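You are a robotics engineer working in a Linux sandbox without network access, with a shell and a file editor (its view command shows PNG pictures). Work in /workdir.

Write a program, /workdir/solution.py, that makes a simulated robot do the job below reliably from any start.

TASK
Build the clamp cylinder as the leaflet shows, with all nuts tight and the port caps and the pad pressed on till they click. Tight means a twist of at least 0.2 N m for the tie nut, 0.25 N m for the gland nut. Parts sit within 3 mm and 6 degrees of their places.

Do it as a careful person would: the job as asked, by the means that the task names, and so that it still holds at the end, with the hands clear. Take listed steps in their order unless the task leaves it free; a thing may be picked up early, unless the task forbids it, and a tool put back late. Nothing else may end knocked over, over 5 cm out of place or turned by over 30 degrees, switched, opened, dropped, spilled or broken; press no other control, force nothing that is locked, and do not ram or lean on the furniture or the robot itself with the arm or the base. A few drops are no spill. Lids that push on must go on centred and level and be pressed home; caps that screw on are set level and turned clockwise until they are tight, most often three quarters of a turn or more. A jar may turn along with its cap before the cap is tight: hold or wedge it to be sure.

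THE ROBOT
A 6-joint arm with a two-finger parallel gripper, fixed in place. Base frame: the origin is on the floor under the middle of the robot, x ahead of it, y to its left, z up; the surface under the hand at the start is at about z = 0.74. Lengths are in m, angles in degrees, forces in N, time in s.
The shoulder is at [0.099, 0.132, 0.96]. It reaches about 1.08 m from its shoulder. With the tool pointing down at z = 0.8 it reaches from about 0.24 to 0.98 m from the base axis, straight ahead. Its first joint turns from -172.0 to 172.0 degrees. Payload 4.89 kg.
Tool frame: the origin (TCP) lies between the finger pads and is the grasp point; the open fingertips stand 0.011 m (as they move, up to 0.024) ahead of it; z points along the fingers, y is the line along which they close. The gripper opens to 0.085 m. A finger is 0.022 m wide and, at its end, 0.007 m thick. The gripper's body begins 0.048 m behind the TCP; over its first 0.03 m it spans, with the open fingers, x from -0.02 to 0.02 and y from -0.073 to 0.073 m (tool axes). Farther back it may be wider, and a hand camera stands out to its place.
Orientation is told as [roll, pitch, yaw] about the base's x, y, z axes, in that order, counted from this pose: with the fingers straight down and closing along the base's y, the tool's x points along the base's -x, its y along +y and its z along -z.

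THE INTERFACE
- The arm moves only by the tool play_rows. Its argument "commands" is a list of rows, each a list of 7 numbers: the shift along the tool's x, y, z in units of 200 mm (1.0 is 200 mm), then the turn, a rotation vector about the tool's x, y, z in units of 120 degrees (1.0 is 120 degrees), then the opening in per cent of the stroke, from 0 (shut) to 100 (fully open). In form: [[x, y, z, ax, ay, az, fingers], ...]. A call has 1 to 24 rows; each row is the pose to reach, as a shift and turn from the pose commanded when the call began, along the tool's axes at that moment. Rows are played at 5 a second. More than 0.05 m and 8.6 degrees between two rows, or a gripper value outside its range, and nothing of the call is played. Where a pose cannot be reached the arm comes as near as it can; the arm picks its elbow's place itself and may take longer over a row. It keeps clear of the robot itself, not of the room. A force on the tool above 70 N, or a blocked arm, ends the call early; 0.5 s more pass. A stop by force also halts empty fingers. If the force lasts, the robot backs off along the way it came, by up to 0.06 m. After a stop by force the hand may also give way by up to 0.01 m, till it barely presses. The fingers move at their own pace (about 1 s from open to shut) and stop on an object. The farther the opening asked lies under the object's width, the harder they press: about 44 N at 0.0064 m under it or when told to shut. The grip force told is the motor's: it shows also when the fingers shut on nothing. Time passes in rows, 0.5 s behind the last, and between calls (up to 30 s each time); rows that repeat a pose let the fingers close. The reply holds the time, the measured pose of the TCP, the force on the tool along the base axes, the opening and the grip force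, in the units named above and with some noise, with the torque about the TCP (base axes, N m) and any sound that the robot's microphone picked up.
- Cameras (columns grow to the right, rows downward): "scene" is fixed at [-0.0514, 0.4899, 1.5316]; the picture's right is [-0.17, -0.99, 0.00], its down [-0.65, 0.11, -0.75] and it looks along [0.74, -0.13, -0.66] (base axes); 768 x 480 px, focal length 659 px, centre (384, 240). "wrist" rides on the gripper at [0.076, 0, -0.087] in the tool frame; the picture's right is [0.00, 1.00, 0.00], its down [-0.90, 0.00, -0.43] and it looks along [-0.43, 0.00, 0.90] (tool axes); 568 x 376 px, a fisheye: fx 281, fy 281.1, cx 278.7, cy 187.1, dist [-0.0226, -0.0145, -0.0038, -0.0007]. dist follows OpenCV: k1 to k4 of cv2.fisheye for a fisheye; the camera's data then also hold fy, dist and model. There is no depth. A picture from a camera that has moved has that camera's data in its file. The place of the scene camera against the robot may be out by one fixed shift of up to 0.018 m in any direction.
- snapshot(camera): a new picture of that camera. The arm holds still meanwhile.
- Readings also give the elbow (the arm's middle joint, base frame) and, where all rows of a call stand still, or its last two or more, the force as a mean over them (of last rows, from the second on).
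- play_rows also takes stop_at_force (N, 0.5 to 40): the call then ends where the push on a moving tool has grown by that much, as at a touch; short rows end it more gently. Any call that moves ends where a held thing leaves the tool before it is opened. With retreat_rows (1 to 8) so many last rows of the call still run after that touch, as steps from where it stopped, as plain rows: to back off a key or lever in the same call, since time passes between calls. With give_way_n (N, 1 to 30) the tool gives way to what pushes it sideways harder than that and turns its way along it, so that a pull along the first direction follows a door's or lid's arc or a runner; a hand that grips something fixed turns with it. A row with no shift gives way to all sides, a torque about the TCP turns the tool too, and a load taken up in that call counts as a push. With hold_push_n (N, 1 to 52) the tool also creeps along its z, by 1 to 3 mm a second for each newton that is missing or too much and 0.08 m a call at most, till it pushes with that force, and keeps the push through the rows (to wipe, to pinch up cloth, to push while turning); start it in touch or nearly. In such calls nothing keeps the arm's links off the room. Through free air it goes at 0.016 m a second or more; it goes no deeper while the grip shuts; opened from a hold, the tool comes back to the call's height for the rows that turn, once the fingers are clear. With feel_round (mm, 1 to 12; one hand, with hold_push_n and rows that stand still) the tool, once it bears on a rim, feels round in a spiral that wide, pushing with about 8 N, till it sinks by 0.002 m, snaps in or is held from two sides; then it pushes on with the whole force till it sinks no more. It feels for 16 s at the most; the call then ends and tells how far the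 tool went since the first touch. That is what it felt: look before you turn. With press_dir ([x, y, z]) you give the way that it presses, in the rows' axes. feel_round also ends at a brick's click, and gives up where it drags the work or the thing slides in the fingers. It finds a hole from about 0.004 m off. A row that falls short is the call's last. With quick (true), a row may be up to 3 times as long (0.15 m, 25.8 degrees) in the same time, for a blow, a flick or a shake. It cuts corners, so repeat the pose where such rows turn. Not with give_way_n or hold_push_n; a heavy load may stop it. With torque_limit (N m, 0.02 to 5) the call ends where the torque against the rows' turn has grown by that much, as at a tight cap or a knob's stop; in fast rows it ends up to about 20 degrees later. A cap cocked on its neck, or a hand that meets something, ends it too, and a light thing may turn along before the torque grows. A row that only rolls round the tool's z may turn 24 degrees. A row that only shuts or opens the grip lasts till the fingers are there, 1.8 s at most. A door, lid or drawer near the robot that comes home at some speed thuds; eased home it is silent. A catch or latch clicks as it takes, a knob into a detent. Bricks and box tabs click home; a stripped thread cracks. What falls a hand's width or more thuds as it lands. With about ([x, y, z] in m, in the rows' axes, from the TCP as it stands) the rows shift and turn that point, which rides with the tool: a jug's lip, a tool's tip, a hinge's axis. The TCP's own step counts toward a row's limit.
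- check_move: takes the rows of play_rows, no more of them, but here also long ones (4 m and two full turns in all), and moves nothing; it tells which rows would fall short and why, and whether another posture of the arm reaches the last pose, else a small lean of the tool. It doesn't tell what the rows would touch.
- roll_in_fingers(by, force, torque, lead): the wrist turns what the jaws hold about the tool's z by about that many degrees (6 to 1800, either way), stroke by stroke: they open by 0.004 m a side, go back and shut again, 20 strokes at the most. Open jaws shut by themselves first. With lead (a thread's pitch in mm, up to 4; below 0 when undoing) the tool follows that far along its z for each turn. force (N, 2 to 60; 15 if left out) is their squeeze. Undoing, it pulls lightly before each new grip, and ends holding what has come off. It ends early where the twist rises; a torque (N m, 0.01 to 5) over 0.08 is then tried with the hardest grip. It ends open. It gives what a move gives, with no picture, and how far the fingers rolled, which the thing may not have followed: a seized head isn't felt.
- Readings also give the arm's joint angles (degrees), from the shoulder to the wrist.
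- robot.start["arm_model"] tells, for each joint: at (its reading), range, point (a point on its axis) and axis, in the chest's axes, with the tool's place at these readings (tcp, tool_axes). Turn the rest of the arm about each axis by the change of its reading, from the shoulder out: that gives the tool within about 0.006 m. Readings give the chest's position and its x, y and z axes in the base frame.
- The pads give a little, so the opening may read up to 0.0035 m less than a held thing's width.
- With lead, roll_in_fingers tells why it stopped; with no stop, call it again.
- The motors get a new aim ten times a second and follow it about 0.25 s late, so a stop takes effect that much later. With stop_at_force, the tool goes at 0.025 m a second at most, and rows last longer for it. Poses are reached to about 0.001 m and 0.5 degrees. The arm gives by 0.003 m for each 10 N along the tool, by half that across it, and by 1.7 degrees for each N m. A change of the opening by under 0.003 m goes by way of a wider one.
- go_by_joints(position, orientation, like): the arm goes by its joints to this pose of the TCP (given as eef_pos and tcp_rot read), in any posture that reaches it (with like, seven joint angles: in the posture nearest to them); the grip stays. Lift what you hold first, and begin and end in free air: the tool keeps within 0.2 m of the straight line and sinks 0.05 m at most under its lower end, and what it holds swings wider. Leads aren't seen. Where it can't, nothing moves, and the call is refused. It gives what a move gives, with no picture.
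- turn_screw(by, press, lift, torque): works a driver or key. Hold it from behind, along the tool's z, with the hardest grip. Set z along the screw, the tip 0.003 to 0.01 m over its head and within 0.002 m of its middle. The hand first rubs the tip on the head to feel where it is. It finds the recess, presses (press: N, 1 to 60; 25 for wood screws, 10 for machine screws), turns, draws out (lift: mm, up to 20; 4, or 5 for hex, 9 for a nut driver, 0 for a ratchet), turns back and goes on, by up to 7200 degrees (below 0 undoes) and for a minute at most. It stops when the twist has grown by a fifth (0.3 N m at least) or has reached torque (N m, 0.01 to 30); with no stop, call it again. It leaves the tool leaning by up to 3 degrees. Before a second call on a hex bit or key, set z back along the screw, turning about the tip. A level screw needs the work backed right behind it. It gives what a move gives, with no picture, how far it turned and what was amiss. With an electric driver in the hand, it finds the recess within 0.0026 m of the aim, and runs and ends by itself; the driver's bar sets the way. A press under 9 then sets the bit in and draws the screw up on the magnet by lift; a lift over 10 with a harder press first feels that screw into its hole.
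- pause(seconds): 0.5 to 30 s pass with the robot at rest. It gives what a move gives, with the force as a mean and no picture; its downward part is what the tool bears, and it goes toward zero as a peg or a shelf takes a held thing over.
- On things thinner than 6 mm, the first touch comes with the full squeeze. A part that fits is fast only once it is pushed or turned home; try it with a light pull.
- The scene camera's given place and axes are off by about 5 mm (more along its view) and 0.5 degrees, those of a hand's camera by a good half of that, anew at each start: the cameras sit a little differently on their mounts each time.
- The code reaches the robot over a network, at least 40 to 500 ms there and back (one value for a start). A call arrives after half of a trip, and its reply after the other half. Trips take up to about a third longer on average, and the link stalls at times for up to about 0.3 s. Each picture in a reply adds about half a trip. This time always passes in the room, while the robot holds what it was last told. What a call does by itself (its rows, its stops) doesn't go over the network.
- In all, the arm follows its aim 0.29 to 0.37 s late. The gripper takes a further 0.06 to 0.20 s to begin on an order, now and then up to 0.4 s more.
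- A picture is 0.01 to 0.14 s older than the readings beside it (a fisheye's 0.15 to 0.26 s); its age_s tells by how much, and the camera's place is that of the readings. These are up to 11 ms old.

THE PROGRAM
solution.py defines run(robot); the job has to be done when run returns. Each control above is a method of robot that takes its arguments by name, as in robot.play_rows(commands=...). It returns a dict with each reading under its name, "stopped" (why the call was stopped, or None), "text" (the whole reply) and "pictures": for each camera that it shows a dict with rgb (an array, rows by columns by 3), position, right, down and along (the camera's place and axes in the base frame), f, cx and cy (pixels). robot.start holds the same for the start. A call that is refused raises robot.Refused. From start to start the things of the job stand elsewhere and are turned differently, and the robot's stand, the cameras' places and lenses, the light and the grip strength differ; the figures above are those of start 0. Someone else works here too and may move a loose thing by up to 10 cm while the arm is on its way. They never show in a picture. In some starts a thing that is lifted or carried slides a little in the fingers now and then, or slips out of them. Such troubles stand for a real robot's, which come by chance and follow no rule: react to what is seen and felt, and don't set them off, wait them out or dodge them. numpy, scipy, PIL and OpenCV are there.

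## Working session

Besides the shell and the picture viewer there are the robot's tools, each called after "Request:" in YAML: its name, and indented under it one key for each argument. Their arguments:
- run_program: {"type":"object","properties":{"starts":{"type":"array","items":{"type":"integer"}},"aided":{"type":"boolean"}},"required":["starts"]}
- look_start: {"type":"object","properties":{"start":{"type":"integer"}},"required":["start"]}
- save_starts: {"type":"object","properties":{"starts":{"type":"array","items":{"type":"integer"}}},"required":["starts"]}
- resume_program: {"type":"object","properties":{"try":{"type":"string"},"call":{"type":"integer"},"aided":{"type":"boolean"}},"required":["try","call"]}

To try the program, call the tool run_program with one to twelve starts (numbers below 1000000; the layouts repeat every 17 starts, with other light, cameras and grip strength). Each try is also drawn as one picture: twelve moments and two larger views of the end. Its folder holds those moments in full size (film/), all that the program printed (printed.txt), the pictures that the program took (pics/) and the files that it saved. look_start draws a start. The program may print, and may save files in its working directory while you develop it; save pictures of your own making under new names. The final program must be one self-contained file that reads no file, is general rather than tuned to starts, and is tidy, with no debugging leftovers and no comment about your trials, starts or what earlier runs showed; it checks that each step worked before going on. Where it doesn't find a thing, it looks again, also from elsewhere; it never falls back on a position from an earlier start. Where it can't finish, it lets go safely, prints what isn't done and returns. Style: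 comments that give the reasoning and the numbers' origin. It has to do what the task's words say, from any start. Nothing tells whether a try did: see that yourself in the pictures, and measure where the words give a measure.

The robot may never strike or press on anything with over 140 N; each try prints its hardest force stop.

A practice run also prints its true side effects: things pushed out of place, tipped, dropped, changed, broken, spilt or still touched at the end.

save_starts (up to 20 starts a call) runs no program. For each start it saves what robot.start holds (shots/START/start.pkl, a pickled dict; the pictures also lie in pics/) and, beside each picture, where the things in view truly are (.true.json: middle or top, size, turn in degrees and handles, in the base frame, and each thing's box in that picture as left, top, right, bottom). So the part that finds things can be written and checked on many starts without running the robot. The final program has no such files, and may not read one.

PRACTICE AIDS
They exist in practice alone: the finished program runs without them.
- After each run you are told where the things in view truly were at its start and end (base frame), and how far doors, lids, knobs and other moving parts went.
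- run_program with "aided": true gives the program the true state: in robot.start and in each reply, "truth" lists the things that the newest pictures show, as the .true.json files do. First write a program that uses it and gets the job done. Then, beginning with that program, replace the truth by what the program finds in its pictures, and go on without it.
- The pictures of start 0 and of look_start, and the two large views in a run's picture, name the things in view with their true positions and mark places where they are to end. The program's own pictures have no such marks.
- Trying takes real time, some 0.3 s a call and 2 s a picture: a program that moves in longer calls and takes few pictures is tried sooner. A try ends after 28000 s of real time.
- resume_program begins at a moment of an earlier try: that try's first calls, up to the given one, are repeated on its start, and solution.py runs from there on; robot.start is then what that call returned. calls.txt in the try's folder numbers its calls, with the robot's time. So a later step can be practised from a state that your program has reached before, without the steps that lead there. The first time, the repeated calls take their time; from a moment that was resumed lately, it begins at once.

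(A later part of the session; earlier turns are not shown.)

```bash
cd /workdir && cat src/b_vision.py
```

```text
# ------------------------------------------------------------------------------------------------ seeing

class View:
    """A picture with its camera.  gap is the gripper's opening, for a picture of the hand camera."""

    def __init__(self, picture, gap=None, mount=Pose(np.zeros(3), np.eye(3))):
        u, _, v = np.linalg.svd(np.array([picture['right'], picture['down'], picture['along']], float).T)
        self.told = Pose(np.array(picture['position'], float), u @ v)
        self.camera = self.told @ mount
        self.focal = np.array([picture['f'], picture.get('fy', picture['f'])])
        self.centre = np.array([picture['cx'], picture['cy']])
        self.fisheye = np.r_[picture['dist'][::-1], 1] if picture.get('model') == 'fisheye' else None
        self.rgb = np.asarray(picture['rgb'])
        rgb = self.rgb.astype(np.float32)
        # The square root evens out the grain between dark and bright places.
        self.image = cv2.GaussianBlur(16 * np.sqrt(rgb + 4), (0, 0), 0.7)
        self.slopes = slopes(self.image)
        self.usable = np.ones(rgb.shape[:2], np.uint8)
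        if gap is not None:
            rows, columns = np.indices(rgb.shape[:2])
            self.usable[np.hypot(columns - self.centre[0], rows - self.centre[1]) > 0.97 * self.focal[0]] = 0
            tool = self.told @ CAMERA.inverse()
            for piece in gripper_pieces(gap):
                corners = self.project(tool.world(piece.reshape(-1, 3)))
                cv2.fillConvexPoly(self.usable, cv2.convexHull(np.round(corners).astype(np.int32)), 0)
        self.usable = cv2.erode(self.usable, np.ones((7, 7), np.uint8), borderValue=0) > 0
        self.tint = self._tint(rgb)

    def _tint(self, rgb):
        """Log brightness, red/green and blue/green relative to the bench, which cancels light and colour cast."""
        red, green, blue = np.log(cv2.GaussianBlur(rgb, (0, 0), 0.8) + 6).transpose(2, 0, 1)
        tint = np.dstack([(red + green + blue) / 3, red - green, blue - green])
        # The bench is the commonest beige, and always fills much of the middle of the picture.
        h, w = self.usable.shape
        middle = np.s_[:h * 5 // 6:2, w // 5:w * 4 // 5:2]
        beige = tint[middle][self.usable[middle]]
        beige = beige[(beige[:, 0] > 4) & (np.abs(beige[:, 1] - 0.12) < 0.2) & (np.abs(beige[:, 2] + 0.32) < 0.2)]
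        if len(beige) < 100:
            return tint - np.float32([4.8, 0.12, -0.29])
        counts, a, b = np.histogram2d(beige[:, 1], beige[:, 2], 40, [[-0.08, 0.32], [-0.52, -0.12]])
        i, j = np.unravel_index(cv2.GaussianBlur(counts, (0, 0), 1).argmax(), counts.shape)
        near = np.hypot(beige[:, 1] - a[i] - 0.005, beige[:, 2] - b[j] - 0.005) < 0.03
        return tint - np.median(beige[near], 0)

    def project(self, points):
        q = self.camera.local(points)
        if self.fisheye is None:
            return q[..., :2] / q[..., 2:].clip(1e-3) * self.focal + self.centre
        side = np.hypot(q[..., 0], q[..., 1]) + 1e-12
        angle = np.arctan2(side, q[..., 2]).clip(0, 1.4)
        return q[..., :2] * (angle * np.polyval(self.fisheye, angle ** 2) / side)[..., None] * self.focal + self.centre

    def on_level(self, pixels, z):
        """Where the rays of these pixels meet the level z."""
        off = (np.asarray(pixels, float) - self.centre) / self.focal
        size = np.linalg.norm(off, axis=-1, keepdims=True) + 1e-12
        angle = np.arctan(size)
        if self.fisheye is not None:
            for _ in range(8):
                angle = size / np.polyval(self.fisheye, angle ** 2)
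        ray = np.concatenate([off / size * np.sin(angle), np.cos(angle)], -1) @ self.camera.R.T
        return self.camera.p + ray * (z - self.camera.p[2]) / np.minimum(ray[..., 2:], -0.05)

    def at(self, layer, pixels):
        """The nearest pixels of one of the picture's layers."""
        h, w = self.usable.shape
        return layer[np.rint(pixels[..., 1]).astype(int).clip(0, h - 1),
                     np.rint(pixels[..., 0]).astype(int).clip(0, w - 1)]

    def grain(self, point):
        """The size of a pixel at this point."""
        return np.linalg.norm(point - self.camera.p) / self.focal[0]

    def edges(self, body, others=(), spacing=2.5):
        """The body's visible edge points, with their pixels and the edges' normals in the picture."""
        points, directions = body.outline(self.camera.p, spacing * self.grain(body.middle))
        pixels = self.project(points)
        seen = self.at(self.usable, pixels)
        for other in others:
            if other is not body and np.linalg.norm(other.middle - body.middle) < 0.25:
                seen[seen] = ~other.hides(points[seen], self.camera.p)
        along = unit(self.project(points + 0.1 * MM * directions) - pixels)
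        return points[seen], pixels[seen], along[seen][:, ::-1] * [-1, 1]

    def nearest_edge(self, pixels, normals, reach):
        """Distance along each normal to the best colour step within reach (sub-pixel), and its strength."""
        steps = np.arange(-reach - 1, reach + 1.01, 0.5)
        track = (pixels[:, None] + normals[:, None] * steps[:, None]).T[::-1]
        colours = np.stack([map_coordinates(self.image[..., c], track, order=1, mode='nearest').T for c in range(3)])
        slope = np.linalg.norm(colours[..., 2:] - colours[..., :-2], axis=0)
        left, mid, right, steps = slope[:, :-2], slope[:, 1:-1], slope[:, 2:], steps[2:-2]
        merit = mid * ((mid >= left) & (mid > right)) * np.exp(-(steps / reach) ** 2)
        best = np.arange(len(pixels)), merit.argmax(1)
        fine = 0.25 * (left - right)[best] / np.minimum((left - 2 * mid + right)[best], -1e-6)
        return steps[best[1]] + fine.clip(-0.25, 0.25), mid[best] * (merit[best] > 0)

    def from_above(self, layer, centre, half, cell):
        """A layer as seen from straight above on the level of centre; rows run along y, columns along x."""
        n = 8 * int(np.ceil(half / cell / 4))
        coarse = (np.arange(-8, n + 8, 8) + 3.5 - n / 2) * cell
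        grid = centre + np.stack([*np.meshgrid(coarse, coarse), np.zeros((len(coarse),) * 2)], -1)
        pixels = cv2.resize(self.project(grid).astype(np.float32), None, fx=8, fy=8)[8:-8, 8:-8]
        return cv2.remap(layer.astype(np.float32), pixels, None, cv2.INTER_LINEAR)


def slopes(image):
    """The structure tensor (xx, xy, yy) of a colour picture."""
    dx, dy = cv2.Sobel(image, -1, 1, 0) / 8, cv2.Sobel(image, -1, 0, 1) / 8
    return np.dstack([(dx * dx).sum(2), (dx * dy).sum(2), (dy * dy).sum(2)])


def edginess(tensor, normal):
    """Near 1 for a strong edge with this normal, 0 for a blank place, below 0 for an edge that runs across."""
    xx, xy, yy = tensor[..., 0], tensor[..., 1], tensor[..., 2]
    across = xx * normal[..., 0] ** 2 + 2 * xy * normal[..., 0] * normal[..., 1] + yy * normal[..., 1] ** 2
    across, along = np.sqrt(across.clip(0)), np.sqrt((xx + yy - across).clip(0))
    return (across - along) / (across + along + 4)  # 4: about three times the grain's slope


def coloured(tint, colour):
    """Which pixels have this colour.  The bench's own ratios vary by only 0.02; the limits lie well outside."""
    light, red, blue = tint[..., 0], tint[..., 1], tint[..., 2]
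    if colour == 'bench':
        return (np.abs(red) < 0.06) & (blue > -0.12) & (blue < 0.045 - 0.05 * light.clip(-1, 0)) & (light > -0.9)
    if colour == 'steel':
        return (red > -0.22) & (red < 0.05) & (blue < 0.5) & ((blue > 0.03) | (light > 0.3))
    if colour == 'yellow':
        return (blue < -0.3) & (red > -0.2) & (red < 0.45)
    if colour == 'green':
        return (red < -0.3) & (blue < 0.2)
    if colour == 'blue':
        return (blue > 0.42) & (red < -0.15)
    return (red > 0.42) & ((blue > -0.2) if colour == 'red' else (blue <= -0.2))


def agreement(views, body, others=()):
    """Mean edginess along the body's visible edges: 0.4 to 0.7 for a true pose, under 0.25 for a wrong one."""
    values = []
    for view in views:
        _, pixels, normals = view.edges(body, others)
        values.append(edginess(view.at(view.slopes, pixels), normals))
    values = np.concatenate(values)
    return values.sum() / (len(values) + 4)


def colour_share(views, body, others=()):
    """The share of the body's visible skin, just inside the upper rim and on the wall, that has its colour."""
    x, y, radius, bore, bottom, top = body.kind.solids[0][1]
    around = heading(np.arange(24) * 15 * DEG)
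    face = around * (radius + max(bore, radius / 2)) / 2
    points = body.pose.world(np.vstack([face + Z * top, face + Z * bottom, around * radius + Z * (top + bottom) / 2]))
    if body.kind.colour == 'steel' and body.pose.R[2, 2] > 0.9:
        points = points[:24]  # a steel wall mirrors the bench
    values = [np.zeros(1)]
    for view in views:
        pixels = view.project(points)
        seen = view.at(view.usable, pixels)
        for other in (body, *others):
            seen &= ~other.hides(points, view.camera.p)
        values.append(coloured(view.at(view.tint, pixels[seen]), body.kind.colour))
    return np.concatenate(values).mean()


def moved(body, step, axes):
    """The body shifted by step[:3] and turned about its middle by step[3:], both along the given axes."""
    return Body(body.kind, body.pose.turned(axes @ step[3:], body.middle).shifted(axes @ step[:3]), body.score)


def robust_step(residuals, slopes_, prior, scale):
    """One Gauss-Newton step with Cauchy weights; prior is where the parameters stand, in units of their doubt."""
    step = np.zeros(len(prior))
    for _ in range(8):
        weighted = slopes_.T / (1 + ((residuals + slopes_ @ step) / scale) ** 2)
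        step = -np.linalg.solve(weighted @ slopes_ + np.eye(len(prior)), weighted @ residuals + prior)
    return step


def edge_equations(view, body, others, reach):
    """Edge points, their normals scaled by how much each is trusted, and their misfits in the same scale."""
    points, pixels, normals = view.edges(body, others)
    distance, strength = view.nearest_edge(pixels, normals, reach)
    trust = np.where(strength > 3, np.minimum(strength / 15, 1), 0)
    return points, pixels, normals * trust[:, None], -distance * trust


def fit(views, body, doubt, others=(), axes=np.eye(3), reaches=(4, 2.5, 1.5, 1.5)):
    """Moves the body onto the pictures' edges.  doubt: how far (mm, degrees) it may be off along each axis."""
    doubt = np.asarray(doubt) * [MM, MM, MM, DEG, DEG, DEG]
    others = [other for other in others if other is not body]
    total = np.zeros(6)
    for reach in reaches:
        now = moved(body, total * doubt, axes)
        rows, misfits = [], []
        for view in views:
            points, pixels, normals, misfit = edge_equations(view, now, others, reach)
            motions = list(axes.T) + [np.cross(axis, points - now.middle) for axis in axes.T]
            rows.append(np.stack([((view.project(points + 1e-5 * m) - pixels) * normals).sum(1) / 1e-5
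                                  for m in motions], 1) * doubt)
            misfits.append(misfit)
        # Neighbouring points share their errors, so each counts as if it were good to only 1.5 pixels.
        total += robust_step(np.concatenate(misfits) / 1.5, np.vstack(rows) / 1.5, total, reach / 6)
    result = moved(body, total * doubt, axes)
    result.score = agreement(views, result, others)
    return result


def best_shift(views, body, shifts, others=()):
    """The body at that one of the shifts where its edges agree best."""
    total, count = np.zeros(len(shifts)), 4
    for view in views:
        points, _, normals = view.edges(body, others, 4)
        total += edginess(view.at(view.slopes, view.project(points + shifts[:, None])), normals).sum(1)
        count += len(points)
    return Body(body.kind, body.pose.shifted(shifts[total.argmax()]), total.max() / count)


def lattice(a, b, half, step):
    """Shifts along directions a and b, up to half in each."""
    t = np.arange(-half, half + step / 2, step)
    return (t[:, None, None] * a + t[:, None] * b).reshape(-1, 3)


def calibrate(views, base):
    """Fits the hand camera's mounting error and the base's pose together; returns both."""
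    mount = Pose(np.zeros(3), np.eye(3))
    # Doubts from the data sheet (3 mm, 0.3 degrees for the mount); the base stands level on the bench at 0.74.
    doubt = np.array([3 * MM] * 3 + [0.3 * DEG] * 3 + [20 * MM, 20 * MM, 1 * MM, 5 * DEG])
    total, first = np.zeros(10), base
    for reach in (9, 6, 4, 2.5, 1.5, 1.5):
        rows, misfits = [], []
        for view in views:
            points, pixels, normals, misfit = edge_equations(view, base, (), reach)
            axes = view.camera.R.T
            motions = (list(-axes) + [np.cross(-axis, points - view.camera.p) for axis in axes]
                       + [X, Y, Z, np.cross(Z, points - base.middle)])
            rows.append(np.stack([((view.project(points + 1e-5 * m) - pixels) * normals).sum(1) / 1e-5
                                  for m in motions], 1) * doubt)
            misfits.append(misfit)
        total += robust_step(np.concatenate(misfits) / 3, np.vstack(rows) / 3, total, reach / 12)
        values = total * doubt
        mount = Pose(values[:3], turn(values[3:6]))
        base = moved(first, np.r_[values[6:9], 0, 0, values[9]], np.eye(3))
        for view in views:
            view.camera = view.told @ mount
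    base.score = agreement(views, base)
    return mount, base


def rims(view, kind, centre, half, count):
    """Places of the foot, within half of centre, where a ring like the kind's upper rim shows."""
    _, _, radius, bore, _, top = kind.solids[0][1]
    cell = max(0.8 * view.grain(centre), half / 320)
    level = centre + Z * top
    tensor = slopes(view.from_above(view.image, level, half, cell)) * np.float32((view.grain(centre) / cell) ** 2)
    tensor *= view.from_above(view.usable, level, half, cell)[..., None] > 0.99
    merit = np.zeros(tensor.shape[:2], np.float32)
    radii = [radius, bore] if bore else [radius]
    for normal in heading(np.arange(10) * 18 * DEG)[:, :2]:
        edge = edginess(tensor, normal.astype(np.float32))
        for r in radii + [-r for r in radii]:
            merit += cv2.warpAffine(edge, np.c_[np.eye(2), normal * r / cell], edge.shape[::-1]) / (20 * len(radii))
    size = 2 * int(radius / cell) + 1
    paint = view.from_above(coloured(view.tint, kind.colour), level, half, cell)
    merit *= (cv2.blur(paint, (size, size)) * 6).clip(0, 1)
    rows, columns = np.nonzero((merit == cv2.dilate(merit, np.ones((size, size), np.uint8))) & (merit > 0.15))
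    order = np.argsort(-merit[rows, columns])[:count]
    return centre + np.c_[columns - len(merit) / 2, rows - len(merit) / 2, 0 * rows][order] * cell


ON_BENCH = (5, 5, 0, 0, 0, 0)


def settle_standing(views, kind, place, others=()):
    """The best fit of a part that stands upright near this place."""
    if kind.round:
        return fit(views, Body(kind, upright(place)), ON_BENCH, others, reaches=(3, 2, 1.5))
    # The square plate fits in four ways; the whole outline and the port's coloured collar tell them apart.
    turns = [Body(kind, upright(place, yaw)) for yaw in np.arange(0, 180 if kind is BASE else 90, 4) * DEG]
    body = fit(views, max(turns, key=lambda b: agreement(views[:1], b)), (5, 5, 0, 0, 0, 5), others)
    _, (x, _, radius, _, _, top) = kind.solids[-2]
    collar = heading(np.arange(12) * 30 * DEG) * 0.8 * radius + [x, 0, top]
    options = []
    for quarter in range(0, 4, 2 if kind is BASE else 1):
        option = moved(body, np.r_[0, 0, 0, 0, 0, quarter * 90 * DEG], np.eye(3))
        option.score = agreement(views, option, others)
        paint = np.mean([coloured(view.at(view.tint, view.project(option.pose.world(collar))),
                                  'blue' if kind is BASE else 'red') for view in views])
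        options.append((option.score + 0.3 * paint, option))
    return fit(views, max(options, key=lambda option: option[0])[1], (2, 2, 0, 0, 0, 2), others, reaches=(2, 1.5))


def on_plate(views, body):
    """Whether the ring that was found has a plate round it, as the head's neck and the base's spigot have."""
    plate = body.kind.solids[1][1]
    points = body.pose.world(heading(np.arange(24) * 15 * DEG) * 0.8 * plate[3] + Z * plate[5])
    bench = [view.at(coloured(view.tint, 'bench'), pixels)[view.at(view.usable, pixels)]
             for view in views for pixels in [view.project(points)]]
    return np.concatenate([[True], *bench]).mean() < 0.3


def find_standing(views, kind, centre, half, others=(), count=8):
    """Parts of this kind that stand upright on the level of centre, the best first."""
    places = []
    for view in views:
        for place in rims(view, kind, centre, half, count):
            if all(np.linalg.norm(place - known) > 6 * MM for known in places):
                places.append(place)
    found = []
    for place in places:
        first = Body(kind, upright(place))
        if colour_share(views, first, others) < 0.3 or not (kind.round or on_plate(views, first)):
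            continue
        nearest_first = sorted(views, key=lambda view: -len(view.edges(first)[0]))
        body = settle_standing(nearest_first, kind, place, others)
        if body.score > 0.2 and colour_share(views, body, others) > 0.4:
            found.append(body)
    return sorted(found, key=lambda body: -body.score)
```

```bash
cd /workdir && cat src/c_arm.py
```

```text
# ------------------------------------------------------------------------------------------------ moving

DOWN = np.diag([-1.0, 1.0, -1.0])  # the tool's axes at roll = pitch = yaw = 0
ROLL_LIMIT = 165 * DEG             # the last joint turns 175 degrees either way


class Dropped(Trouble):
    """The held part has left the fingers."""


class Arm:
    """Moves the tool by absolute poses, and knows which of them the joints can reach."""

    def __init__(self, robot):
        self.robot = robot
        self.reading = robot.start
        self.aim = self.pose  # the commanded pose, from which the rows of a call count
        self.opening = min(self.gap, STROKE)
        self.sounds = ''
        model = robot.start['arm_model']
        joints, side = np.array(model['point']), np.array(model['axis'][1])
        self.shoulder = joints[0] + robot.start['chest position']
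        self.upper_arm, self.forearm = (np.linalg.norm(np.cross(joints[b] - joints[a], side))
                                        for a, b in ((1, 3), (3, 4)))
        self.offset = side @ (joints[5] - joints[0])
        self.wrist = np.linalg.norm(np.cross(joints[6] - joints[5], model['axis'][6]))
        self.hand = (model['tcp'] - joints[5]) @ model['axis'][6]

    @property
    def pose(self):
        roll, pitch, yaw = np.array(self.reading['tcp_rot']) * DEG
        return Pose(np.array(self.reading['eef_pos']), turn(Z * yaw) @ turn(Y * pitch) @ turn(X * roll) @ DOWN)

    @property
    def gap(self):
        return self.reading['finger_gap']

    def side(self, p, pointing):
        """The direction of the shoulder's, elbow's and first wrist joint's axes."""
        wrist = (p - pointing * self.hand - self.shoulder)[:2]
        return heading(bearing(wrist) - np.arcsin(min(1, self.offset / np.linalg.norm(wrist))) + np.pi / 2)

    def roll(self, pose):
        """The last joint's angle."""
        side = self.side(pose.p, pose.R[:, 2])
        return np.arctan2(side @ pose.R[:, 0], side @ pose.R[:, 1])

    def rolled(self, p, pointing, roll):
        """The pose at p with the fingers pointing that way and the last joint at this angle."""
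        x = unit(np.cross(self.side(p, pointing), pointing))
        return Pose(p, np.c_[x, np.cross(pointing, x), pointing] @ turn(Z * roll))

    def links(self, pose):
        """Points on the undersides of the wrist and forearm, or None where the joints can't take the pose."""
        pointing = pose.R[:, 2]
        side = self.side(pose.p, pointing)
        last = pose.p - pointing * self.hand
        middle = last - unit(np.cross(pointing, side)) * self.wrist
        first = middle - side * self.offset
        span = np.linalg.norm(first - self.shoulder)
        # 8 mm short of a straight elbow, where the arm would lose its stiffness.
        if not 0.2 < span < self.upper_arm + self.forearm - 8 * MM or abs(self.roll(pose)) > ROLL_LIMIT:
            return None
        along = (span ** 2 + self.upper_arm ** 2 - self.forearm ** 2) / (2 * span)
        out = unit(first - self.shoulder)
        elbow = self.shoulder + out * along + np.cross(out, side) * np.sqrt(self.upper_arm ** 2 - along ** 2)
        spine = np.vstack([np.linspace(a, b, n) for a, b, n in
                           ((last, middle, 4), (middle, first - side * 0.03, 5), (first, elbow, 12))])
        return (spine[:, None] + 0.055 * unit(np.vstack([-Z, heading(np.arange(8) * 45 * DEG) - 0.7 * Z]))
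                ).reshape(-1, 3)

    def line(self, a, b, step=45 * MM):
        """Poses from a to b, one for each row; the last joint never passes its end."""
        rolls = self.roll(a), self.roll(b)
        n = max(1, int(np.ceil(np.linalg.norm(b.p - a.p) / step - 1e-6)))
        while True:
            poses = [self.rolled(a.p + t * (b.p - a.p), unit(a.R[:, 2] + t * (b.R[:, 2] - a.R[:, 2])),
                                 rolls[0] + t * (rolls[1] - rolls[0])) for t in np.arange(n + 1) / n]
            worst = max(np.linalg.norm(turn_of(u.R.T @ v.R)) for u, v in zip(poses, poses[1:]))
            if worst < 8.4 * DEG:  # a row may turn 8.6 degrees
                return poses[1:]
            n = max(n + 1, int(n * worst / (8.4 * DEG)))

    def call(self, control, **arguments):
        """Runs one of the robot's controls, and returns why it stopped, or ''."""
        self.reading = getattr(self.robot, control)(**arguments)
        self.sounds += ' '.join(line for line in self.reading['text'].splitlines() if 'sound' in line)
        stopped = self.reading['stopped'] or ''
        if control != 'pause':
            self.aim = self.pose
        if 'left the tool' in stopped:
            raise Dropped('the part slipped out of the fingers')
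        return stopped

    def play(self, poses, opening=None, **options):
        """Plays the poses as rows and returns why that stopped, or ''.  Keeps track of the robot's aim."""
        self.opening = self.opening if opening is None else min(opening, STROKE)
        for first in range(0, len(poses), 24):
            start, batch = self.aim, poses[first:first + 24]
            steps = [start.inverse() @ pose for pose in batch]
            rows = [[*map(float, step.p / 0.2), *map(float, turn_of(step.R) / (120 * DEG)),
                     float(100 * self.opening / STROKE)] for step in steps]
            stopped = self.call('play_rows', commands=rows, **options)
            if "on the row's line" in stopped and 'stop_at_force' in options:
                way = unit(batch[-1].p - start.p)
                self.aim = Pose(start.p + way * ((self.pose.p - start.p) @ way), start.R)
            if stopped or 'out of reach' in self.reading['text']:
                return stopped or 'fell short'
            if not {'hold_push_n', 'give_way_n'} & set(options):
                self.aim = batch[-1]
        return ''

    def go(self, *poses, opening=None, step=45 * MM):
        """Through free air by way of these poses.  Each is repeated, as the arm lags and would cut the corner."""
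        rows, last = [], self.aim
        for pose in poses:
            rows += self.line(last, pose, step) + [pose]
            last = pose
        stopped = self.play(rows, opening)
        if stopped:
            raise Trouble('a move through free air ' + stopped)
        # In free air the tool stands within about 0.5 mm and 0.4 degrees of its aim.  Whatever more is seen has
        # crept into the bookkeeping (a load, a stop), so the aim is drawn towards the readings.
        miss, tilt = self.pose.p - last.p, turn_of(self.pose.R @ last.R.T)
        self.aim = Pose(last.p + miss * np.where(np.abs(miss) > 0.8 * MM, 0.9, 0.3),
                        turn(tilt * np.where(np.abs(tilt) > 0.5 * DEG, 0.9, 0.3)) @ last.R)

    def go_exactly(self, pose):
        """The arm settles in steps of about 1 mm, so a second or third aim often lands nearer than the first."""
        for _ in range(4):
            self.go(pose)
            if np.abs(pose.p - self.pose.p)[:2].max() < 0.6 * MM:
                break

    def feel(self, shift, force, step=2 * MM, **options):
        """Moves by the shift until something pushes back with this force; returns whether it did."""
        end = self.aim.shifted(shift)
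        n = int(np.ceil(np.linalg.norm(shift) / step))
        poses = [self.aim.shifted(shift * (i + 1) / n) for i in range(n)]
        return bool(self.play(poses + [end], stop_at_force=force, **options))

    def roll_by(self, angle, step=8 * DEG, **options):
        """Turns about the tool's own axis, clockwise as seen from above."""
        n = int(np.ceil(abs(angle) / step))
        poses = [Pose(self.aim.p, self.aim.R @ turn(Z * angle * (i + 1) / n)) for i in range(n)]
        return self.play(poses + poses[-1:], **options)

    def grip(self, opening):
        self.play([self.aim] * 2, opening)


@cache
def hand_points(gap):
    """Points on the hand's skin, in the tool frame."""
    pieces = gripper_pieces(gap)
    # The camera and the housing opposite it, sized from the scene camera's pictures.
    for half, profile in ((16, [(40, -100), (72, -78), (100, -92), (88, -122)]),
                          (14, [(-36, -60), (-61, -60), (-61, -108), (-36, -108)])):
        pieces.append(np.array([[(x, y, z) for x, z in profile] for y in (-half, half)]) * MM)
    points = [heading(np.arange(24) * 15 * DEG) * 38 * MM - Z * z * MM for z in (78, 110, 150, 190)]
    for near, far in pieces:
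        for share in (0, 0.5, 1):
            ring = near + share * (far - near)
            points += [np.linspace(a, b, 2 + int(np.linalg.norm(b - a) / (6 * MM)))[1:]
                       for a, b in zip(ring, np.roll(ring, 1, 0))]
    return np.vstack(points)


class Bench:
    """A height map of the bench: the known parts by their shapes, all else by where no bare bench was seen."""
    CELL = 2.5 * MM
    HALF = 0.7
    MARGINS = np.array([2.5, 5, 7.5, 12.5, 20]) * MM

    def __init__(self, centre):
        self.centre = centre
        self.n = int(2 * self.HALF / self.CELL)
        self.bare = np.zeros((self.n, self.n), bool)
        self.layers = []

    def cells(self, points):
        return np.rint((points - self.centre)[..., :2] / self.CELL + self.n / 2).astype(np.int32).clip(0, self.n - 1)

    def stamp(self, layer, body):
        """Raises the layer to the top of each of the body's solids."""
        for form, s in body.kind.solids:
            if form == 'box':
                corners = np.array([np.where([i & 1, i & 2, i & 4], s[3:], s[:3]) for i in range(8)])
            else:
                corners = np.vstack([heading(np.arange(16) * 22.5 * DEG) * s[2] + [s[0], s[1], z] for z in s[4:6]])
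            corners = body.pose.world(corners)
            hull = cv2.convexHull(self.cells(corners))
            x, y, w, h = cv2.boundingRect(hull)
            patch = cv2.fillConvexPoly(np.zeros((h, w), np.float32), hull - [x, y], corners[:, 2].max() - self.centre[2])
            np.maximum(layer[y:y + h, x:x + w], patch, out=layer[y:y + h, x:x + w])

    def learn(self, views, bodies):
        """Notes where these pictures show bare bench.  The ground under and right round a known body is bare, too."""
        for view in views:
            bare = cv2.erode((coloured(view.tint, 'bench') & view.usable).astype(np.uint8), np.ones((2, 2), np.uint8))
            self.bare |= view.from_above(bare, self.centre, self.HALF, self.CELL) > 0.9
        under = np.zeros(self.bare.shape, np.float32)
        for body in bodies:
            self.stamp(under, body)
        self.bare |= cv2.dilate(under, disc(4)) > 0

    def build(self, bodies):
        # Specks are grain or scratches.  Other things count as 25 mm high at their edge (the tray) and as rising
        # to 60 mm (the steel blocks) and on like the leaflet, which leans back at 57 degrees and is 260 mm high.
        taken = cv2.morphologyEx((~self.bare).astype(np.uint8), cv2.MORPH_OPEN, disc(2))
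        inside = cv2.distanceTransform(taken, cv2.DIST_L2, 5) * self.CELL
        heights = np.where(taken, (0.06 + 1.3 * inside).clip(0, 0.26), 0).astype(np.float32)
        for body in bodies:
            self.stamp(heights, body)
        self.layers = [cv2.dilate(heights, disc(round(margin / self.CELL))) for margin in self.MARGINS]

    def room(self, points):
        """The widest of the margins that these points keep from all things on the bench, or 0."""
        x, y = self.cells(points).T
        z = points[:, 2] - self.centre[2]
        room = 0.0
        for margin, layer in zip(self.MARGINS, self.layers):
            if np.any((z < layer[y, x] + margin) & (layer[y, x] > 0)):
                break
            room = margin
        return room


def disc(radius):
    return cv2.getStructuringElement(cv2.MORPH_ELLIPSE, (2 * radius + 1,) * 2)
```

```bash
cd /workdir && cat src/d_job.py
```

```text
# ------------------------------------------------------------------------------------------------ the job

BENCH_Z = 0.74
SQUARE = (0, 90, 180, 270)


@dataclass(frozen=True)
class Place:
    """Where a part belongs; mm and degrees in the base's frame, whose x points to the blue port."""
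    kind: Kind
    home: tuple              # its foot when it is home
    entry: float             # height at which its foot meets the first thing that it has to fit
    facings: tuple = SQUARE  # bearings of the hand camera that leave room for the hand


LEAFLET = [Place(BARREL, (0, 0, 26), 31.5), Place(ROD, (0, 0, 31.8), 81), Place(RING, (0, 0, 51.2), 157),
           Place(HEAD, (0, 0, 76.8), 101),
           *(Place(NUT, (i * TIE, j * TIE, 97), 105.5, (45 * i * j, 45 * i * j + 180)) for i, j in CORNERS),
           Place(BLUE_CAP, (76.2, 0, 28), 36.7, (0,)), Place(RED_CAP, (-76.2, 0, 99.6), 108.3),
           Place(BUSH, (0, 0, 94.6), 157), Place(WIPER, (0, 0, 118.6), 157), Place(GLAND, (0, 0, 101), 157),
           Place(PAD, (0, 0, 148.2), 157)]


class Job:
    def __init__(self, robot):
        self.robot = robot
        self.arm = Arm(robot)
        self.mount = Pose(np.zeros(3), np.eye(3))
        self.base = self.bench = None
        self.loose = []    # parts on the bench
        self.mounted = []  # the base and what has been put on it
        self.held = None   # the part in the fingers, in the tool frame

    @property
    def bodies(self):
        return self.loose + self.mounted

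    def look(self, camera='wrist'):
        picture = self.robot.snapshot(camera=camera)['pictures'][camera]
        return View(picture, self.arm.gap, self.mount) if camera == 'wrist' else View(picture)

    def viewpoint(self, target, roll, height, lean=0.0, ahead=20 * DEG):
        """A pose with the TCP at this height in which the camera sees the target so far ahead of the tool's axis."""
        pose = self.arm.rolled(target, -Z, roll)
        pose = Pose(pose.p, pose.R @ turn(Y * -lean))
        ray = pose.R @ turn(Y * -ahead) @ Z
        eye = pose.R @ CAMERA.p
        return self.within_reach(Pose(target + ray * (height + eye[2] - target[2]) / ray[2] - eye, pose.R))

    def within_reach(self, pose):
        """The pose, drawn in towards the robot as far as needed."""
        for _ in range(60):
            if self.arm.links(pose) is not None:
                break
            pose = pose.shifted(10 * MM * unit((self.arm.shoulder - pose.p) * [1, 1, 0]))
        return pose

    def find_base(self):
        scene = View(self.robot.start['pictures']['scene'])
        found = find_standing([scene], BASE, scene.on_level(scene.centre, BENCH_Z), 0.45, count=6)
        rough = found[0]
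        views = []
        for roll, lean in ((-120, 0), (-40, 15), (40, -15), (120, 0)):
            pose = self.viewpoint(rough.pose.p + Z * 0.04, roll * DEG, BENCH_Z + 0.175, lean * DEG)
            if not views:
                self.arm.go(Pose(pose.p * [1, 1, 0] + Z * self.arm.aim.p[2], pose.R), pose, opening=STROKE)
            else:
                self.arm.go(pose)
            views.append(self.look())
            if len(views) == 1:
                rough = find_standing(views, BASE, rough.pose.p, 0.06, count=3)[0]
        self.mount, self.base = calibrate(views, rough)
        self.mounted = [self.base]
        self.bench = Bench(self.base.pose.p)
        return views

    def survey(self, near_views):
        views = []
        for x, y in ((-0.22, -0.03), (-0.22, 0.2), (0.22, 0.2), (0.22, -0.03)):
            target = self.base.pose.world([x, y, 0])
            pose = self.arm.rolled(target, -Z, 0)
            roll = wrap(bearing(pose.R[:, 0]) - bearing(self.base.pose.R[:, 1]))
            self.arm.go(self.viewpoint(target, roll, BENCH_Z + 0.30, ahead=12 * DEG))
            views.append(self.look())
        found = []
        for kind in PARTS:
            found += find_standing(views, kind, self.base.pose.world([0, 0.07, 0]), 0.5, self.mounted)
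        for body in sorted(found, key=lambda body: -body.score):
            if body.score > 0.3 and all(np.linalg.norm((body.pose.p - other.pose.p)) > 0.02 for other in self.bodies):
                self.loose.append(body)
        self.bench.learn(views + near_views, self.bodies)

    # ---- carrying

    def room(self, pose):
        """The margin that the arm, the hand and the held part keep from all things at this pose; -1 out of reach."""
        links = self.arm.links(pose)
        if links is None:
            return -1
        points = [links, pose.world(hand_points(round(self.arm.opening, 3)))]
        if self.held:
            points.append((pose @ self.held.pose).world(edge_points(self.held.kind, 5 * MM)[0]))
        return self.bench.room(np.vstack(points))

    def travel(self, goal, opening=None):
        """Up, across on the lowest level that is clear, and down to the goal."""
        start = self.arm.aim
        self.arm.opening = self.arm.opening if opening is None else opening
        self.bench.build(self.bodies)
        for level in np.arange(max(start.p[2], goal.p[2]), BENCH_Z + 0.36, 10 * MM):
            a, b = (self.within_reach(pose.shifted(Z * (level - pose.p[2]))) for pose in (start, goal))
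            if all(self.room(pose) >= 12 * MM for pose in self.arm.line(a, b, 15 * MM)):
                break
        corners = [pose for pose, end in ((a, start), (b, goal)) if np.linalg.norm(pose.p - end.p) > MM]
        self.arm.go(*corners, goal)

    def grasp_of(self, part, facing, lean):
        """The tool's pose on a standing part, with the camera at this bearing and the fingers leaning from it."""
        axes = turn(Z * (facing + np.pi)) @ DOWN @ turn(Y * -lean)
        # A leaning finger's lower corner (11 mm from its middle) has to stay 2 mm over the bench.
        tips = part.pose.p + Z * max(part.kind.tips, 2 * MM + 11 * MM * abs(np.sin(lean)))
        tips = tips - heading(facing) * 7 * MM * np.sin(lean)
        return Pose(tips - axes[:, 2] * tip_reach(part.kind.width), axes)

    def plan_grasp(self, part):
        """The facing, lean and opening that leave the most room, with as little lean and roll as can be."""
        self.bench.build([body for body in self.bodies if body is not part])
        best = -np.inf, None
        for lean in np.array([0, 12, 20, 27, 34, 41]) * DEG:
            for facing, spare in product(np.arange(0, 360, 15) * DEG, (16 * MM, 8 * MM)):
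                grasp = self.grasp_of(part, facing, lean)
                self.arm.opening = part.kind.width + spare
                if self.arm.links(grasp.shifted(Z * HOVER)) is None:
                    continue
                room = min(self.room(grasp), 12.5 * MM)
                merit = room / MM + spare / MM / 4 - 1.5 * abs(self.arm.roll(grasp))
                if room > 0 and merit > best[0]:
                    best = merit, (facing, lean, self.arm.opening)
            if best[1]:
                return best[1]
        raise Trouble(f'there is no room for the fingers at the {part.kind.name}')

    def pick(self, part):
        kind = part.kind
        facing, lean, opening = self.plan_grasp(part)
        self.travel(self.grasp_of(part, facing, lean).shifted(Z * HOVER), opening)
        view = self.look()
        seen = fit([view], part, (5, 5, 0, 0, 0, 0 if kind.round else 3), self.bodies)
        note('pick', kind.name, mm(seen.pose.p), 'moved', mm(seen.pose.p - part.pose.p), round(seen.score, 2), round(facing / DEG), round(lean / DEG), mm(opening))
        grasp = self.grasp_of(seen, facing, lean)
        self.arm.go(grasp.shifted(Z * (kind.height - kind.tips + 8 * MM)))
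        if self.arm.feel(grasp.p - self.arm.aim.p, 5, 4 * MM):
            raise Trouble('the fingers met something')
        self.arm.grip(0)
        self.loose.remove(part)
        self.held = Body(kind, self.arm.pose.inverse() @ seen.pose)
        self.held.pose.p[1] = 0
        note('gap', self.arm.gap, 'held', mm(self.held.pose.p))
        return lean

    def set_down_nearer(self):
        """Puts the held part on a free spot where the fingers can take it from straight above."""
        kind, now = self.held.kind, self.arm.aim @ self.held.pose
        self.bench.build(self.bodies)
        spots = now.p + lattice(X, Y, 0.3, 15 * MM)
        ring = np.vstack([heading(np.arange(16) * 22.5 * DEG) * r * (kind.width / 2 + 22 * MM) for r in (0.3, 0.65, 1)])
        for spot in sorted(spots, key=lambda spot: np.linalg.norm(spot - now.p)):
            if self.arm.links(self.arm.rolled(spot + Z * 0.16, -Z, 0)) is not None and self.bench.room(spot + ring) >= 12 * MM:
                goal = self.arm.aim.shifted(spot - now.p)
                if self.room(goal) >= 5 * MM:
                    break
        else:
            raise Trouble(f'there is no free spot for the {kind.name}')
        self.travel(goal.shifted(Z * 8 * MM))
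        self.arm.feel(-Z * 10 * MM, 4, 1.5 * MM)
        part = Body(kind, self.arm.pose @ self.held.pose)
        part = Body(kind, upright([*part.pose.p[:2], self.base.pose.p[2]], bearing(part.pose.R[:, 0])))
        self.arm.grip(kind.width + 10 * MM)
        self.held = None
        self.loose.append(part)
        self.arm.go(self.arm.aim.shifted(Z * HOVER))
        return part

    def measure_held(self):
        view, tool = self.look(), self.arm.pose
        body = Body(self.held.kind, tool @ self.held.pose)
        spin = 0 if body.kind.round else 3
        firm = fit([view], body, (2, 1, 0, 0, 0, spin), self.bodies, tool.R)
        free = fit([view], firm, (3, 1, 4, 0.5, 3, spin), self.bodies, tool.R)
        for b in (firm, free):
            h = tool.inverse() @ b.pose
            note('in hand', mm(h.p), np.round(turn_of(h.R @ self.held.pose.R.T) / DEG, 2), round(b.score, 2))
        self.held = Body(body.kind, tool.inverse() @ firm.pose)
        return view

    def tool_at(self, place, facing):
        """The tool's pose with the held part at its home, and the camera at this bearing if the part is round."""
        home = self.base.pose @ upright(np.array(place.home) * MM, np.pi)
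        tool = home @ self.held.pose.inverse()
        if place.kind.round:
            tool = tool.turned(Z * (bearing(self.base.pose.R[:, 0]) + facing - bearing(tool.R[:, 0])), home.p)
        return tool

    def bring(self, place):
        """Carries the held part to just over its place, and returns the tool's pose for the part at home."""
        facing = min(np.array(place.facings) * DEG, key=lambda f: abs(self.arm.roll(self.tool_at(place, f))))
        over = Z * (place.entry - place.home[2] + 14) * MM
        self.travel(self.tool_at(place, facing).shifted(over))
        view = self.measure_held()
        b = fit([view], self.base, (2, 2, 0, 0, 0, 0), self.mounted + [Body(self.held.kind, self.arm.pose @ self.held.pose)])
        note('  base', mm(self.base.pose.local(b.pose.p)), round(b.score, 2))
        return self.tool_at(place, facing)


HOVER = 60 * MM
```

```bash
cd /workdir && cat dev/wrap.py dev/x4.py dev/s.sh dev/lib.py dev/sheet.py
```

```text
# ---- development harness (not part of the final program)
import pickle, time, os, sys
REC = None
class Rec:
    def __init__(s, robot):
        global REC
        REC = s
        s.r = robot; s.start = robot.start; s.Refused = robot.Refused; s.n = 0; s.pics = []; s.f = open('trace.txt', 'w'); s.t0 = time.time(); s.t = robot.start.get('t', 0); s.last = {k: v for k, v in s.start.items() if k not in ('pictures', 'truth')}; s.job = None
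    def __getattr__(s, name):
        def f(**kw):
            r = getattr(s.r, name)(**kw); s.n += 1
            if name == 'snapshot':
                print(s.n, 'snap', len(s.pics), file=s.f, flush=True); s.pics.append(dict(pic=r['pictures'][kw['camera']], n=s.n, read=s.last, truth=r.get('truth'), state=state_of(s.job) if s.job and s.job.base else None))
            else:
                s.last = {k: v for k, v in r.items() if k not in ('pictures', 'truth')}; s.t = r.get('t', s.t)
                known = ('t:', 'eef_pos', 'tcp_rot', 'force:', 'mean force', 'ft_torque', 'finger_gap', 'gripper_force', 'joint angles', 'elbow', 'joints allow', 'chest')
                extra = ' | '.join(l for l in r['text'].splitlines() if not l.startswith(known))
                extra = extra.replace('the force on the tool changed by as much as was asked', 'FORCE').split("; the commanded pose now lies")[0] + ''.join(' | ' + l for l in r['text'].splitlines() if 'sound' in l)
                o = ' '.join(f'{k[:9]}={v}' for k, v in kw.items() if k != 'commands')
                j = s.job; p = np.array(r['eef_pos'])
                if j and j.base:
                    ro, pi, ya = np.array(r['tcp_rot']) * DEG
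                    tool = Pose(p, turn(Z * ya) @ turn(Y * pi) @ turn(X * ro) @ DOWN)
                    p = ('foot', mm(j.base.pose.local((tool @ j.held.pose).p))) if j.held else ('tcp', mm(j.base.pose.local(p)))
                    F, T = (np.round(np.array(v) @ j.base.pose.R, 2).tolist() for v in (r.get('mean force', r.get('force')), r['ft_torque']))
                    F = np.round(F, 1).tolist()
                else: p = ('', mm(p)); F = T = ''
                print(s.n, 't%.0f/%.0f' % (s.t, time.time() - s.t0), name[:4], len(kw.get('commands', [])), o, *p, r.get('tcp_rot'), 'F', F, 'T', T, 'g', mm(r.get('finger_gap')), round(r.get('gripper_force')), extra, file=s.f, flush=True)
            return r
        return f
    def save(s):
        pickle.dump(s.pics, open('log.pkl', 'wb'))
def note(*a):
    print('   #', *a, file=REC.f, flush=True)
def mm(v): return np.round(np.asarray(v) * 1000, 1).tolist()
def pack(b): return b and (b.kind.name, b.pose.p.copy(), b.pose.R.copy(), b.score)
def unpack(t): return t and Body({k.name: k for k in PARTS + [BASE]}[t[0]], Pose(t[1], t[2]), t[3])
def state_of(j):
    return dict(mount=(j.mount.p, j.mount.R), loose=[pack(b) for b in j.loose], mounted=[pack(b) for b in j.mounted], held=pack(j.held))
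def checkpoint(j, name):
    d = state_of(j); d.update(bare=j.bench.bare, aim=(j.arm.aim.p, j.arm.aim.R), opening=j.arm.opening, n=REC.n, start={k: REC.start[k] for k in ('arm_model', 'chest position')})
    pickle.dump(d, open(f'ck_{name}.pkl', 'wb')); note('CHECKPOINT', name, 'call', REC.n)
def resume(robot, path):
    d = pickle.load(open(path, 'rb')); r = Rec(robot); r.start = {**r.start, **d['start']}; r.n = d['n']
    j = Job(r); r.job = j; j.mount = Pose(*d['mount']); j.loose = [unpack(t) for t in d['loose']]; j.mounted = [unpack(t) for t in d['mounted']]
    j.base = j.mounted[0]; j.held = unpack(d['held']); j.bench = Bench(j.base.pose.p); j.bench.bare = d['bare']; j.arm.aim = Pose(*d['aim']); j.arm.opening = d['opening']
    return r, j
def foot(j): return j.base.pose.local((j.arm.pose @ j.held.pose).p)[2]/MM
def home(j,place,z=None): return Body(place.kind, j.base.pose @ upright(np.r_[place.home[:2],z or place.home[2]] * MM, np.pi))
def fetch(j,place):
    part = min((b for b in j.loose if b.kind is place.kind), key=lambda b: np.linalg.norm(b.pose.p-j.arm.shoulder))
    if j.pick(part):
        j.pick(j.set_down_nearer())
    return j.bring(place)
def height(j,place,z):
    v=j.look()
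    b=best_shift([v],home(j,place,z),np.arange(-6,6,0.3)[:,None]*MM*Z,j.mounted); b=fit([v],b,(.3,.3,3,0,0,0),j.mounted); z=j.base.pose.local(b.pose.p)[2]
    h=fit([v],j.mounted[4],(1,1,2,2,2,1),j.mounted+[b],j.base.pose.R)
    note('height',mm(z),round(b.score,2),'head',mm(j.base.pose.local(h.pose.p)),np.round(turn_of(j.mounted[4].pose.R.T@h.pose.R)/DEG,2))
    return z/MM
def leave(j,place,z=None):
    j.mounted.append(home(j,place,z))
    j.arm.grip(place.kind.width + 10 * MM); j.held = None
    j.arm.go(j.arm.aim.shifted(Z * (0.04 if place.kind is BLUE_CAP else BENCH_Z + 0.195 - j.arm.aim.p[2])))
    v = j.look()
    b = fit([v], j.mounted[-1], (2, 2, 2, 0, 0, 0 if place.kind.round else 2), j.mounted)
    note('placed', place.kind.name, mm(j.base.pose.local(b.pose.p)), round(b.score, 2))
def lower(j,place,goal,stop=None,slack=2):
    j.arm.go_exactly(goal.shifted(Z * (place.entry - place.home[2] + 4) * MM))
    end=stop or place.home[2]-2
    j.arm.feel(Z*(end-foot(j))*MM, 6)
    if foot(j) > (stop or place.home[2]) + slack:
        note('STUCK at',foot(j))
        j.arm.play([j.arm.aim] * 2, hold_push_n=12, feel_round=3)
        j.arm.feel(Z*(end-foot(j))*MM, 6)
def start_thread(j,place,goal,turn_back):
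    j.arm.go_exactly(goal.turned(Z*turn_back*DEG,(goal@j.held.pose).p).shifted(Z * (place.entry - place.home[2] + 3) * MM))
    j.arm.feel(Z*(place.home[2]-4-foot(j))*MM,5,1*MM if place.kind is NUT else 2*MM)
    j.arm.feel(-Z*1*MM,10,1*MM)
    j.arm.roll_by(120*DEG,torque_limit=0.15)
    note('pull',j.arm.feel(Z*4*MM,4,0.7*MM))
    z=foot(j); j.arm.grip(place.kind.width+8*MM); j.held=None
    return z
def at_nut(j,place,facing,z):
    R=turn(Z*(bearing(j.base.pose.R[:,0])+facing+np.pi-60*DEG))@DOWN
    return Pose(j.base.pose.world(np.r_[place.home[:2],z]*MM)+Z*(place.kind.tips+tip_reach(place.kind.width)),R)
def run(robot):
    r=Rec(robot); j=Job(r); r.job=j
    def ck(n): j.arm.call('pause',seconds=0.5); checkpoint(j,n); r.save()
    try:
        v=j.find_base(); j.survey(v); print(len(j.loose),'parts',round(min(b.score for b in j.loose),2)); ck('survey')
        for place in LEAFLET[:4]:
            lower(j,place,fetch(j,place),88 if place.kind is RING else None); leave(j,place)
        ck('head'); facings=[]
        for place in LEAFLET[4:8]:
            goal=fetch(j,place); facing=bearing(j.base.pose.R.T@goal.R[:,0]); facings.append(facing)
            z=start_thread(j,place,goal,60); z=height(j,place,z)
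            for aim in (99,97.5):
                j.arm.go_exactly(at_nut(j,place,facing,z))
                j.arm.call('roll_in_fingers',by=float(max(6,(z-aim)/1.25*360)),lead=1.25,torque=0.1)
                z=height(j,place,aim)
            j.mounted.append(home(j,place)); j.arm.opening=j.arm.gap; j.arm.go(j.arm.aim.shifted(Z*0.03))
        ck('nuts')
        for torque in (0.12,0.35,0.35):
            for place,facing in zip(LEAFLET[4:8],facings):
                j.travel(at_nut(j,place,facing,97+20),36*MM); j.arm.go_exactly(at_nut(j,place,facing,97))
                j.arm.call('roll_in_fingers',by=720,lead=1.25,torque=torque)
                if torque>0.2:
                    j.arm.grip(0); j.arm.roll_by(20*DEG,1*DEG,torque_limit=0.3); j.arm.call('pause',seconds=0.5); j.arm.grip(36*MM)
                height(j,place,97); j.arm.opening=j.arm.gap; j.arm.go(j.arm.aim.shifted(Z*0.03))
        ck('tight')
        def press(place):
            lower(j,place,fetch(j,place),slack=20)
            for f in (10,20,30):
                j.arm.feel(Z*-4*MM,f,0.5*MM)
                if 'click' in j.arm.reading['text']: break
            leave(j,place)
        press(LEAFLET[8]); press(LEAFLET[9]); ck('caps')
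        for place in LEAFLET[10:12]:
            lower(j,place,fetch(j,place)); leave(j,place)
        ck('wiper')
        place=LEAFLET[12]; goal=fetch(j,place); z=start_thread(j,place,goal,60); z=height(j,place,z)
        for k in range(6):
            s=j.arm.call('roll_in_fingers',by=720,lead=1.5,torque=0.4); z=height(j,place,z)
            if s: break
        j.arm.grip(0); j.arm.roll_by(20*DEG,1*DEG,torque_limit=0.35); j.arm.call('pause',seconds=0.5)
        leave(j,place,z); ck('gland')
        press(LEAFLET[13]); ck('pad')
    except Trouble as e:
        print('TROUBLE',e); j.look(); j.look('scene')
    finally: r.save()
short(){ sed -E 's/stopped in row ([0-9]+): /r\1 /; s/the twist at the wrist rose to the torque asked for/TWIST/; s/fingers rolled/rolled/; s/ \| strokes//; s/; the commanded pose is now the measured one//' | cut -c1-${1:-230}; }
import glob,pickle,time,json,sys
exec(''.join(open(f).read() for f in sorted(glob.glob('/workdir/src/*.py'))))
def mm(v): return np.round(np.asarray(v) * 1000, 1).tolist()
class Fake:
    def __init__(s,n=0): s.start=pickle.load(open(f'/workdir/shots/{n}/start.pkl','rb'))
import sys,pickle,cv2,numpy as np
L=pickle.load(open(f'/workdir/runs/{sys.argv[1]}/log.pkl','rb'))
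idx=[int(a) for a in sys.argv[2].split(',')]
x0,y0,x1,y1,s=[float(a) for a in sys.argv[3].split(',')] if len(sys.argv)>3 else (0,0,568,376,1)
ims=[]
for i in idx:
    im=cv2.resize(np.asarray(L[i]['pic']['rgb'])[int(y0):int(y1),int(x0):int(x1),::-1],None,fx=s,fy=s,interpolation=cv2.INTER_CUBIC).copy()
    cv2.putText(im,str(i),(4,16),0,0.5,(0,255,255),1); ims.append(im)
n=max(1,min(len(ims),1300//ims[0].shape[1]))
while len(ims)%n: ims.append(ims[0]*0)
cv2.imwrite('/workdir/v/a.png',np.vstack([np.hstack(ims[i:i+n]) for i in range(0,len(ims),n)]))
```

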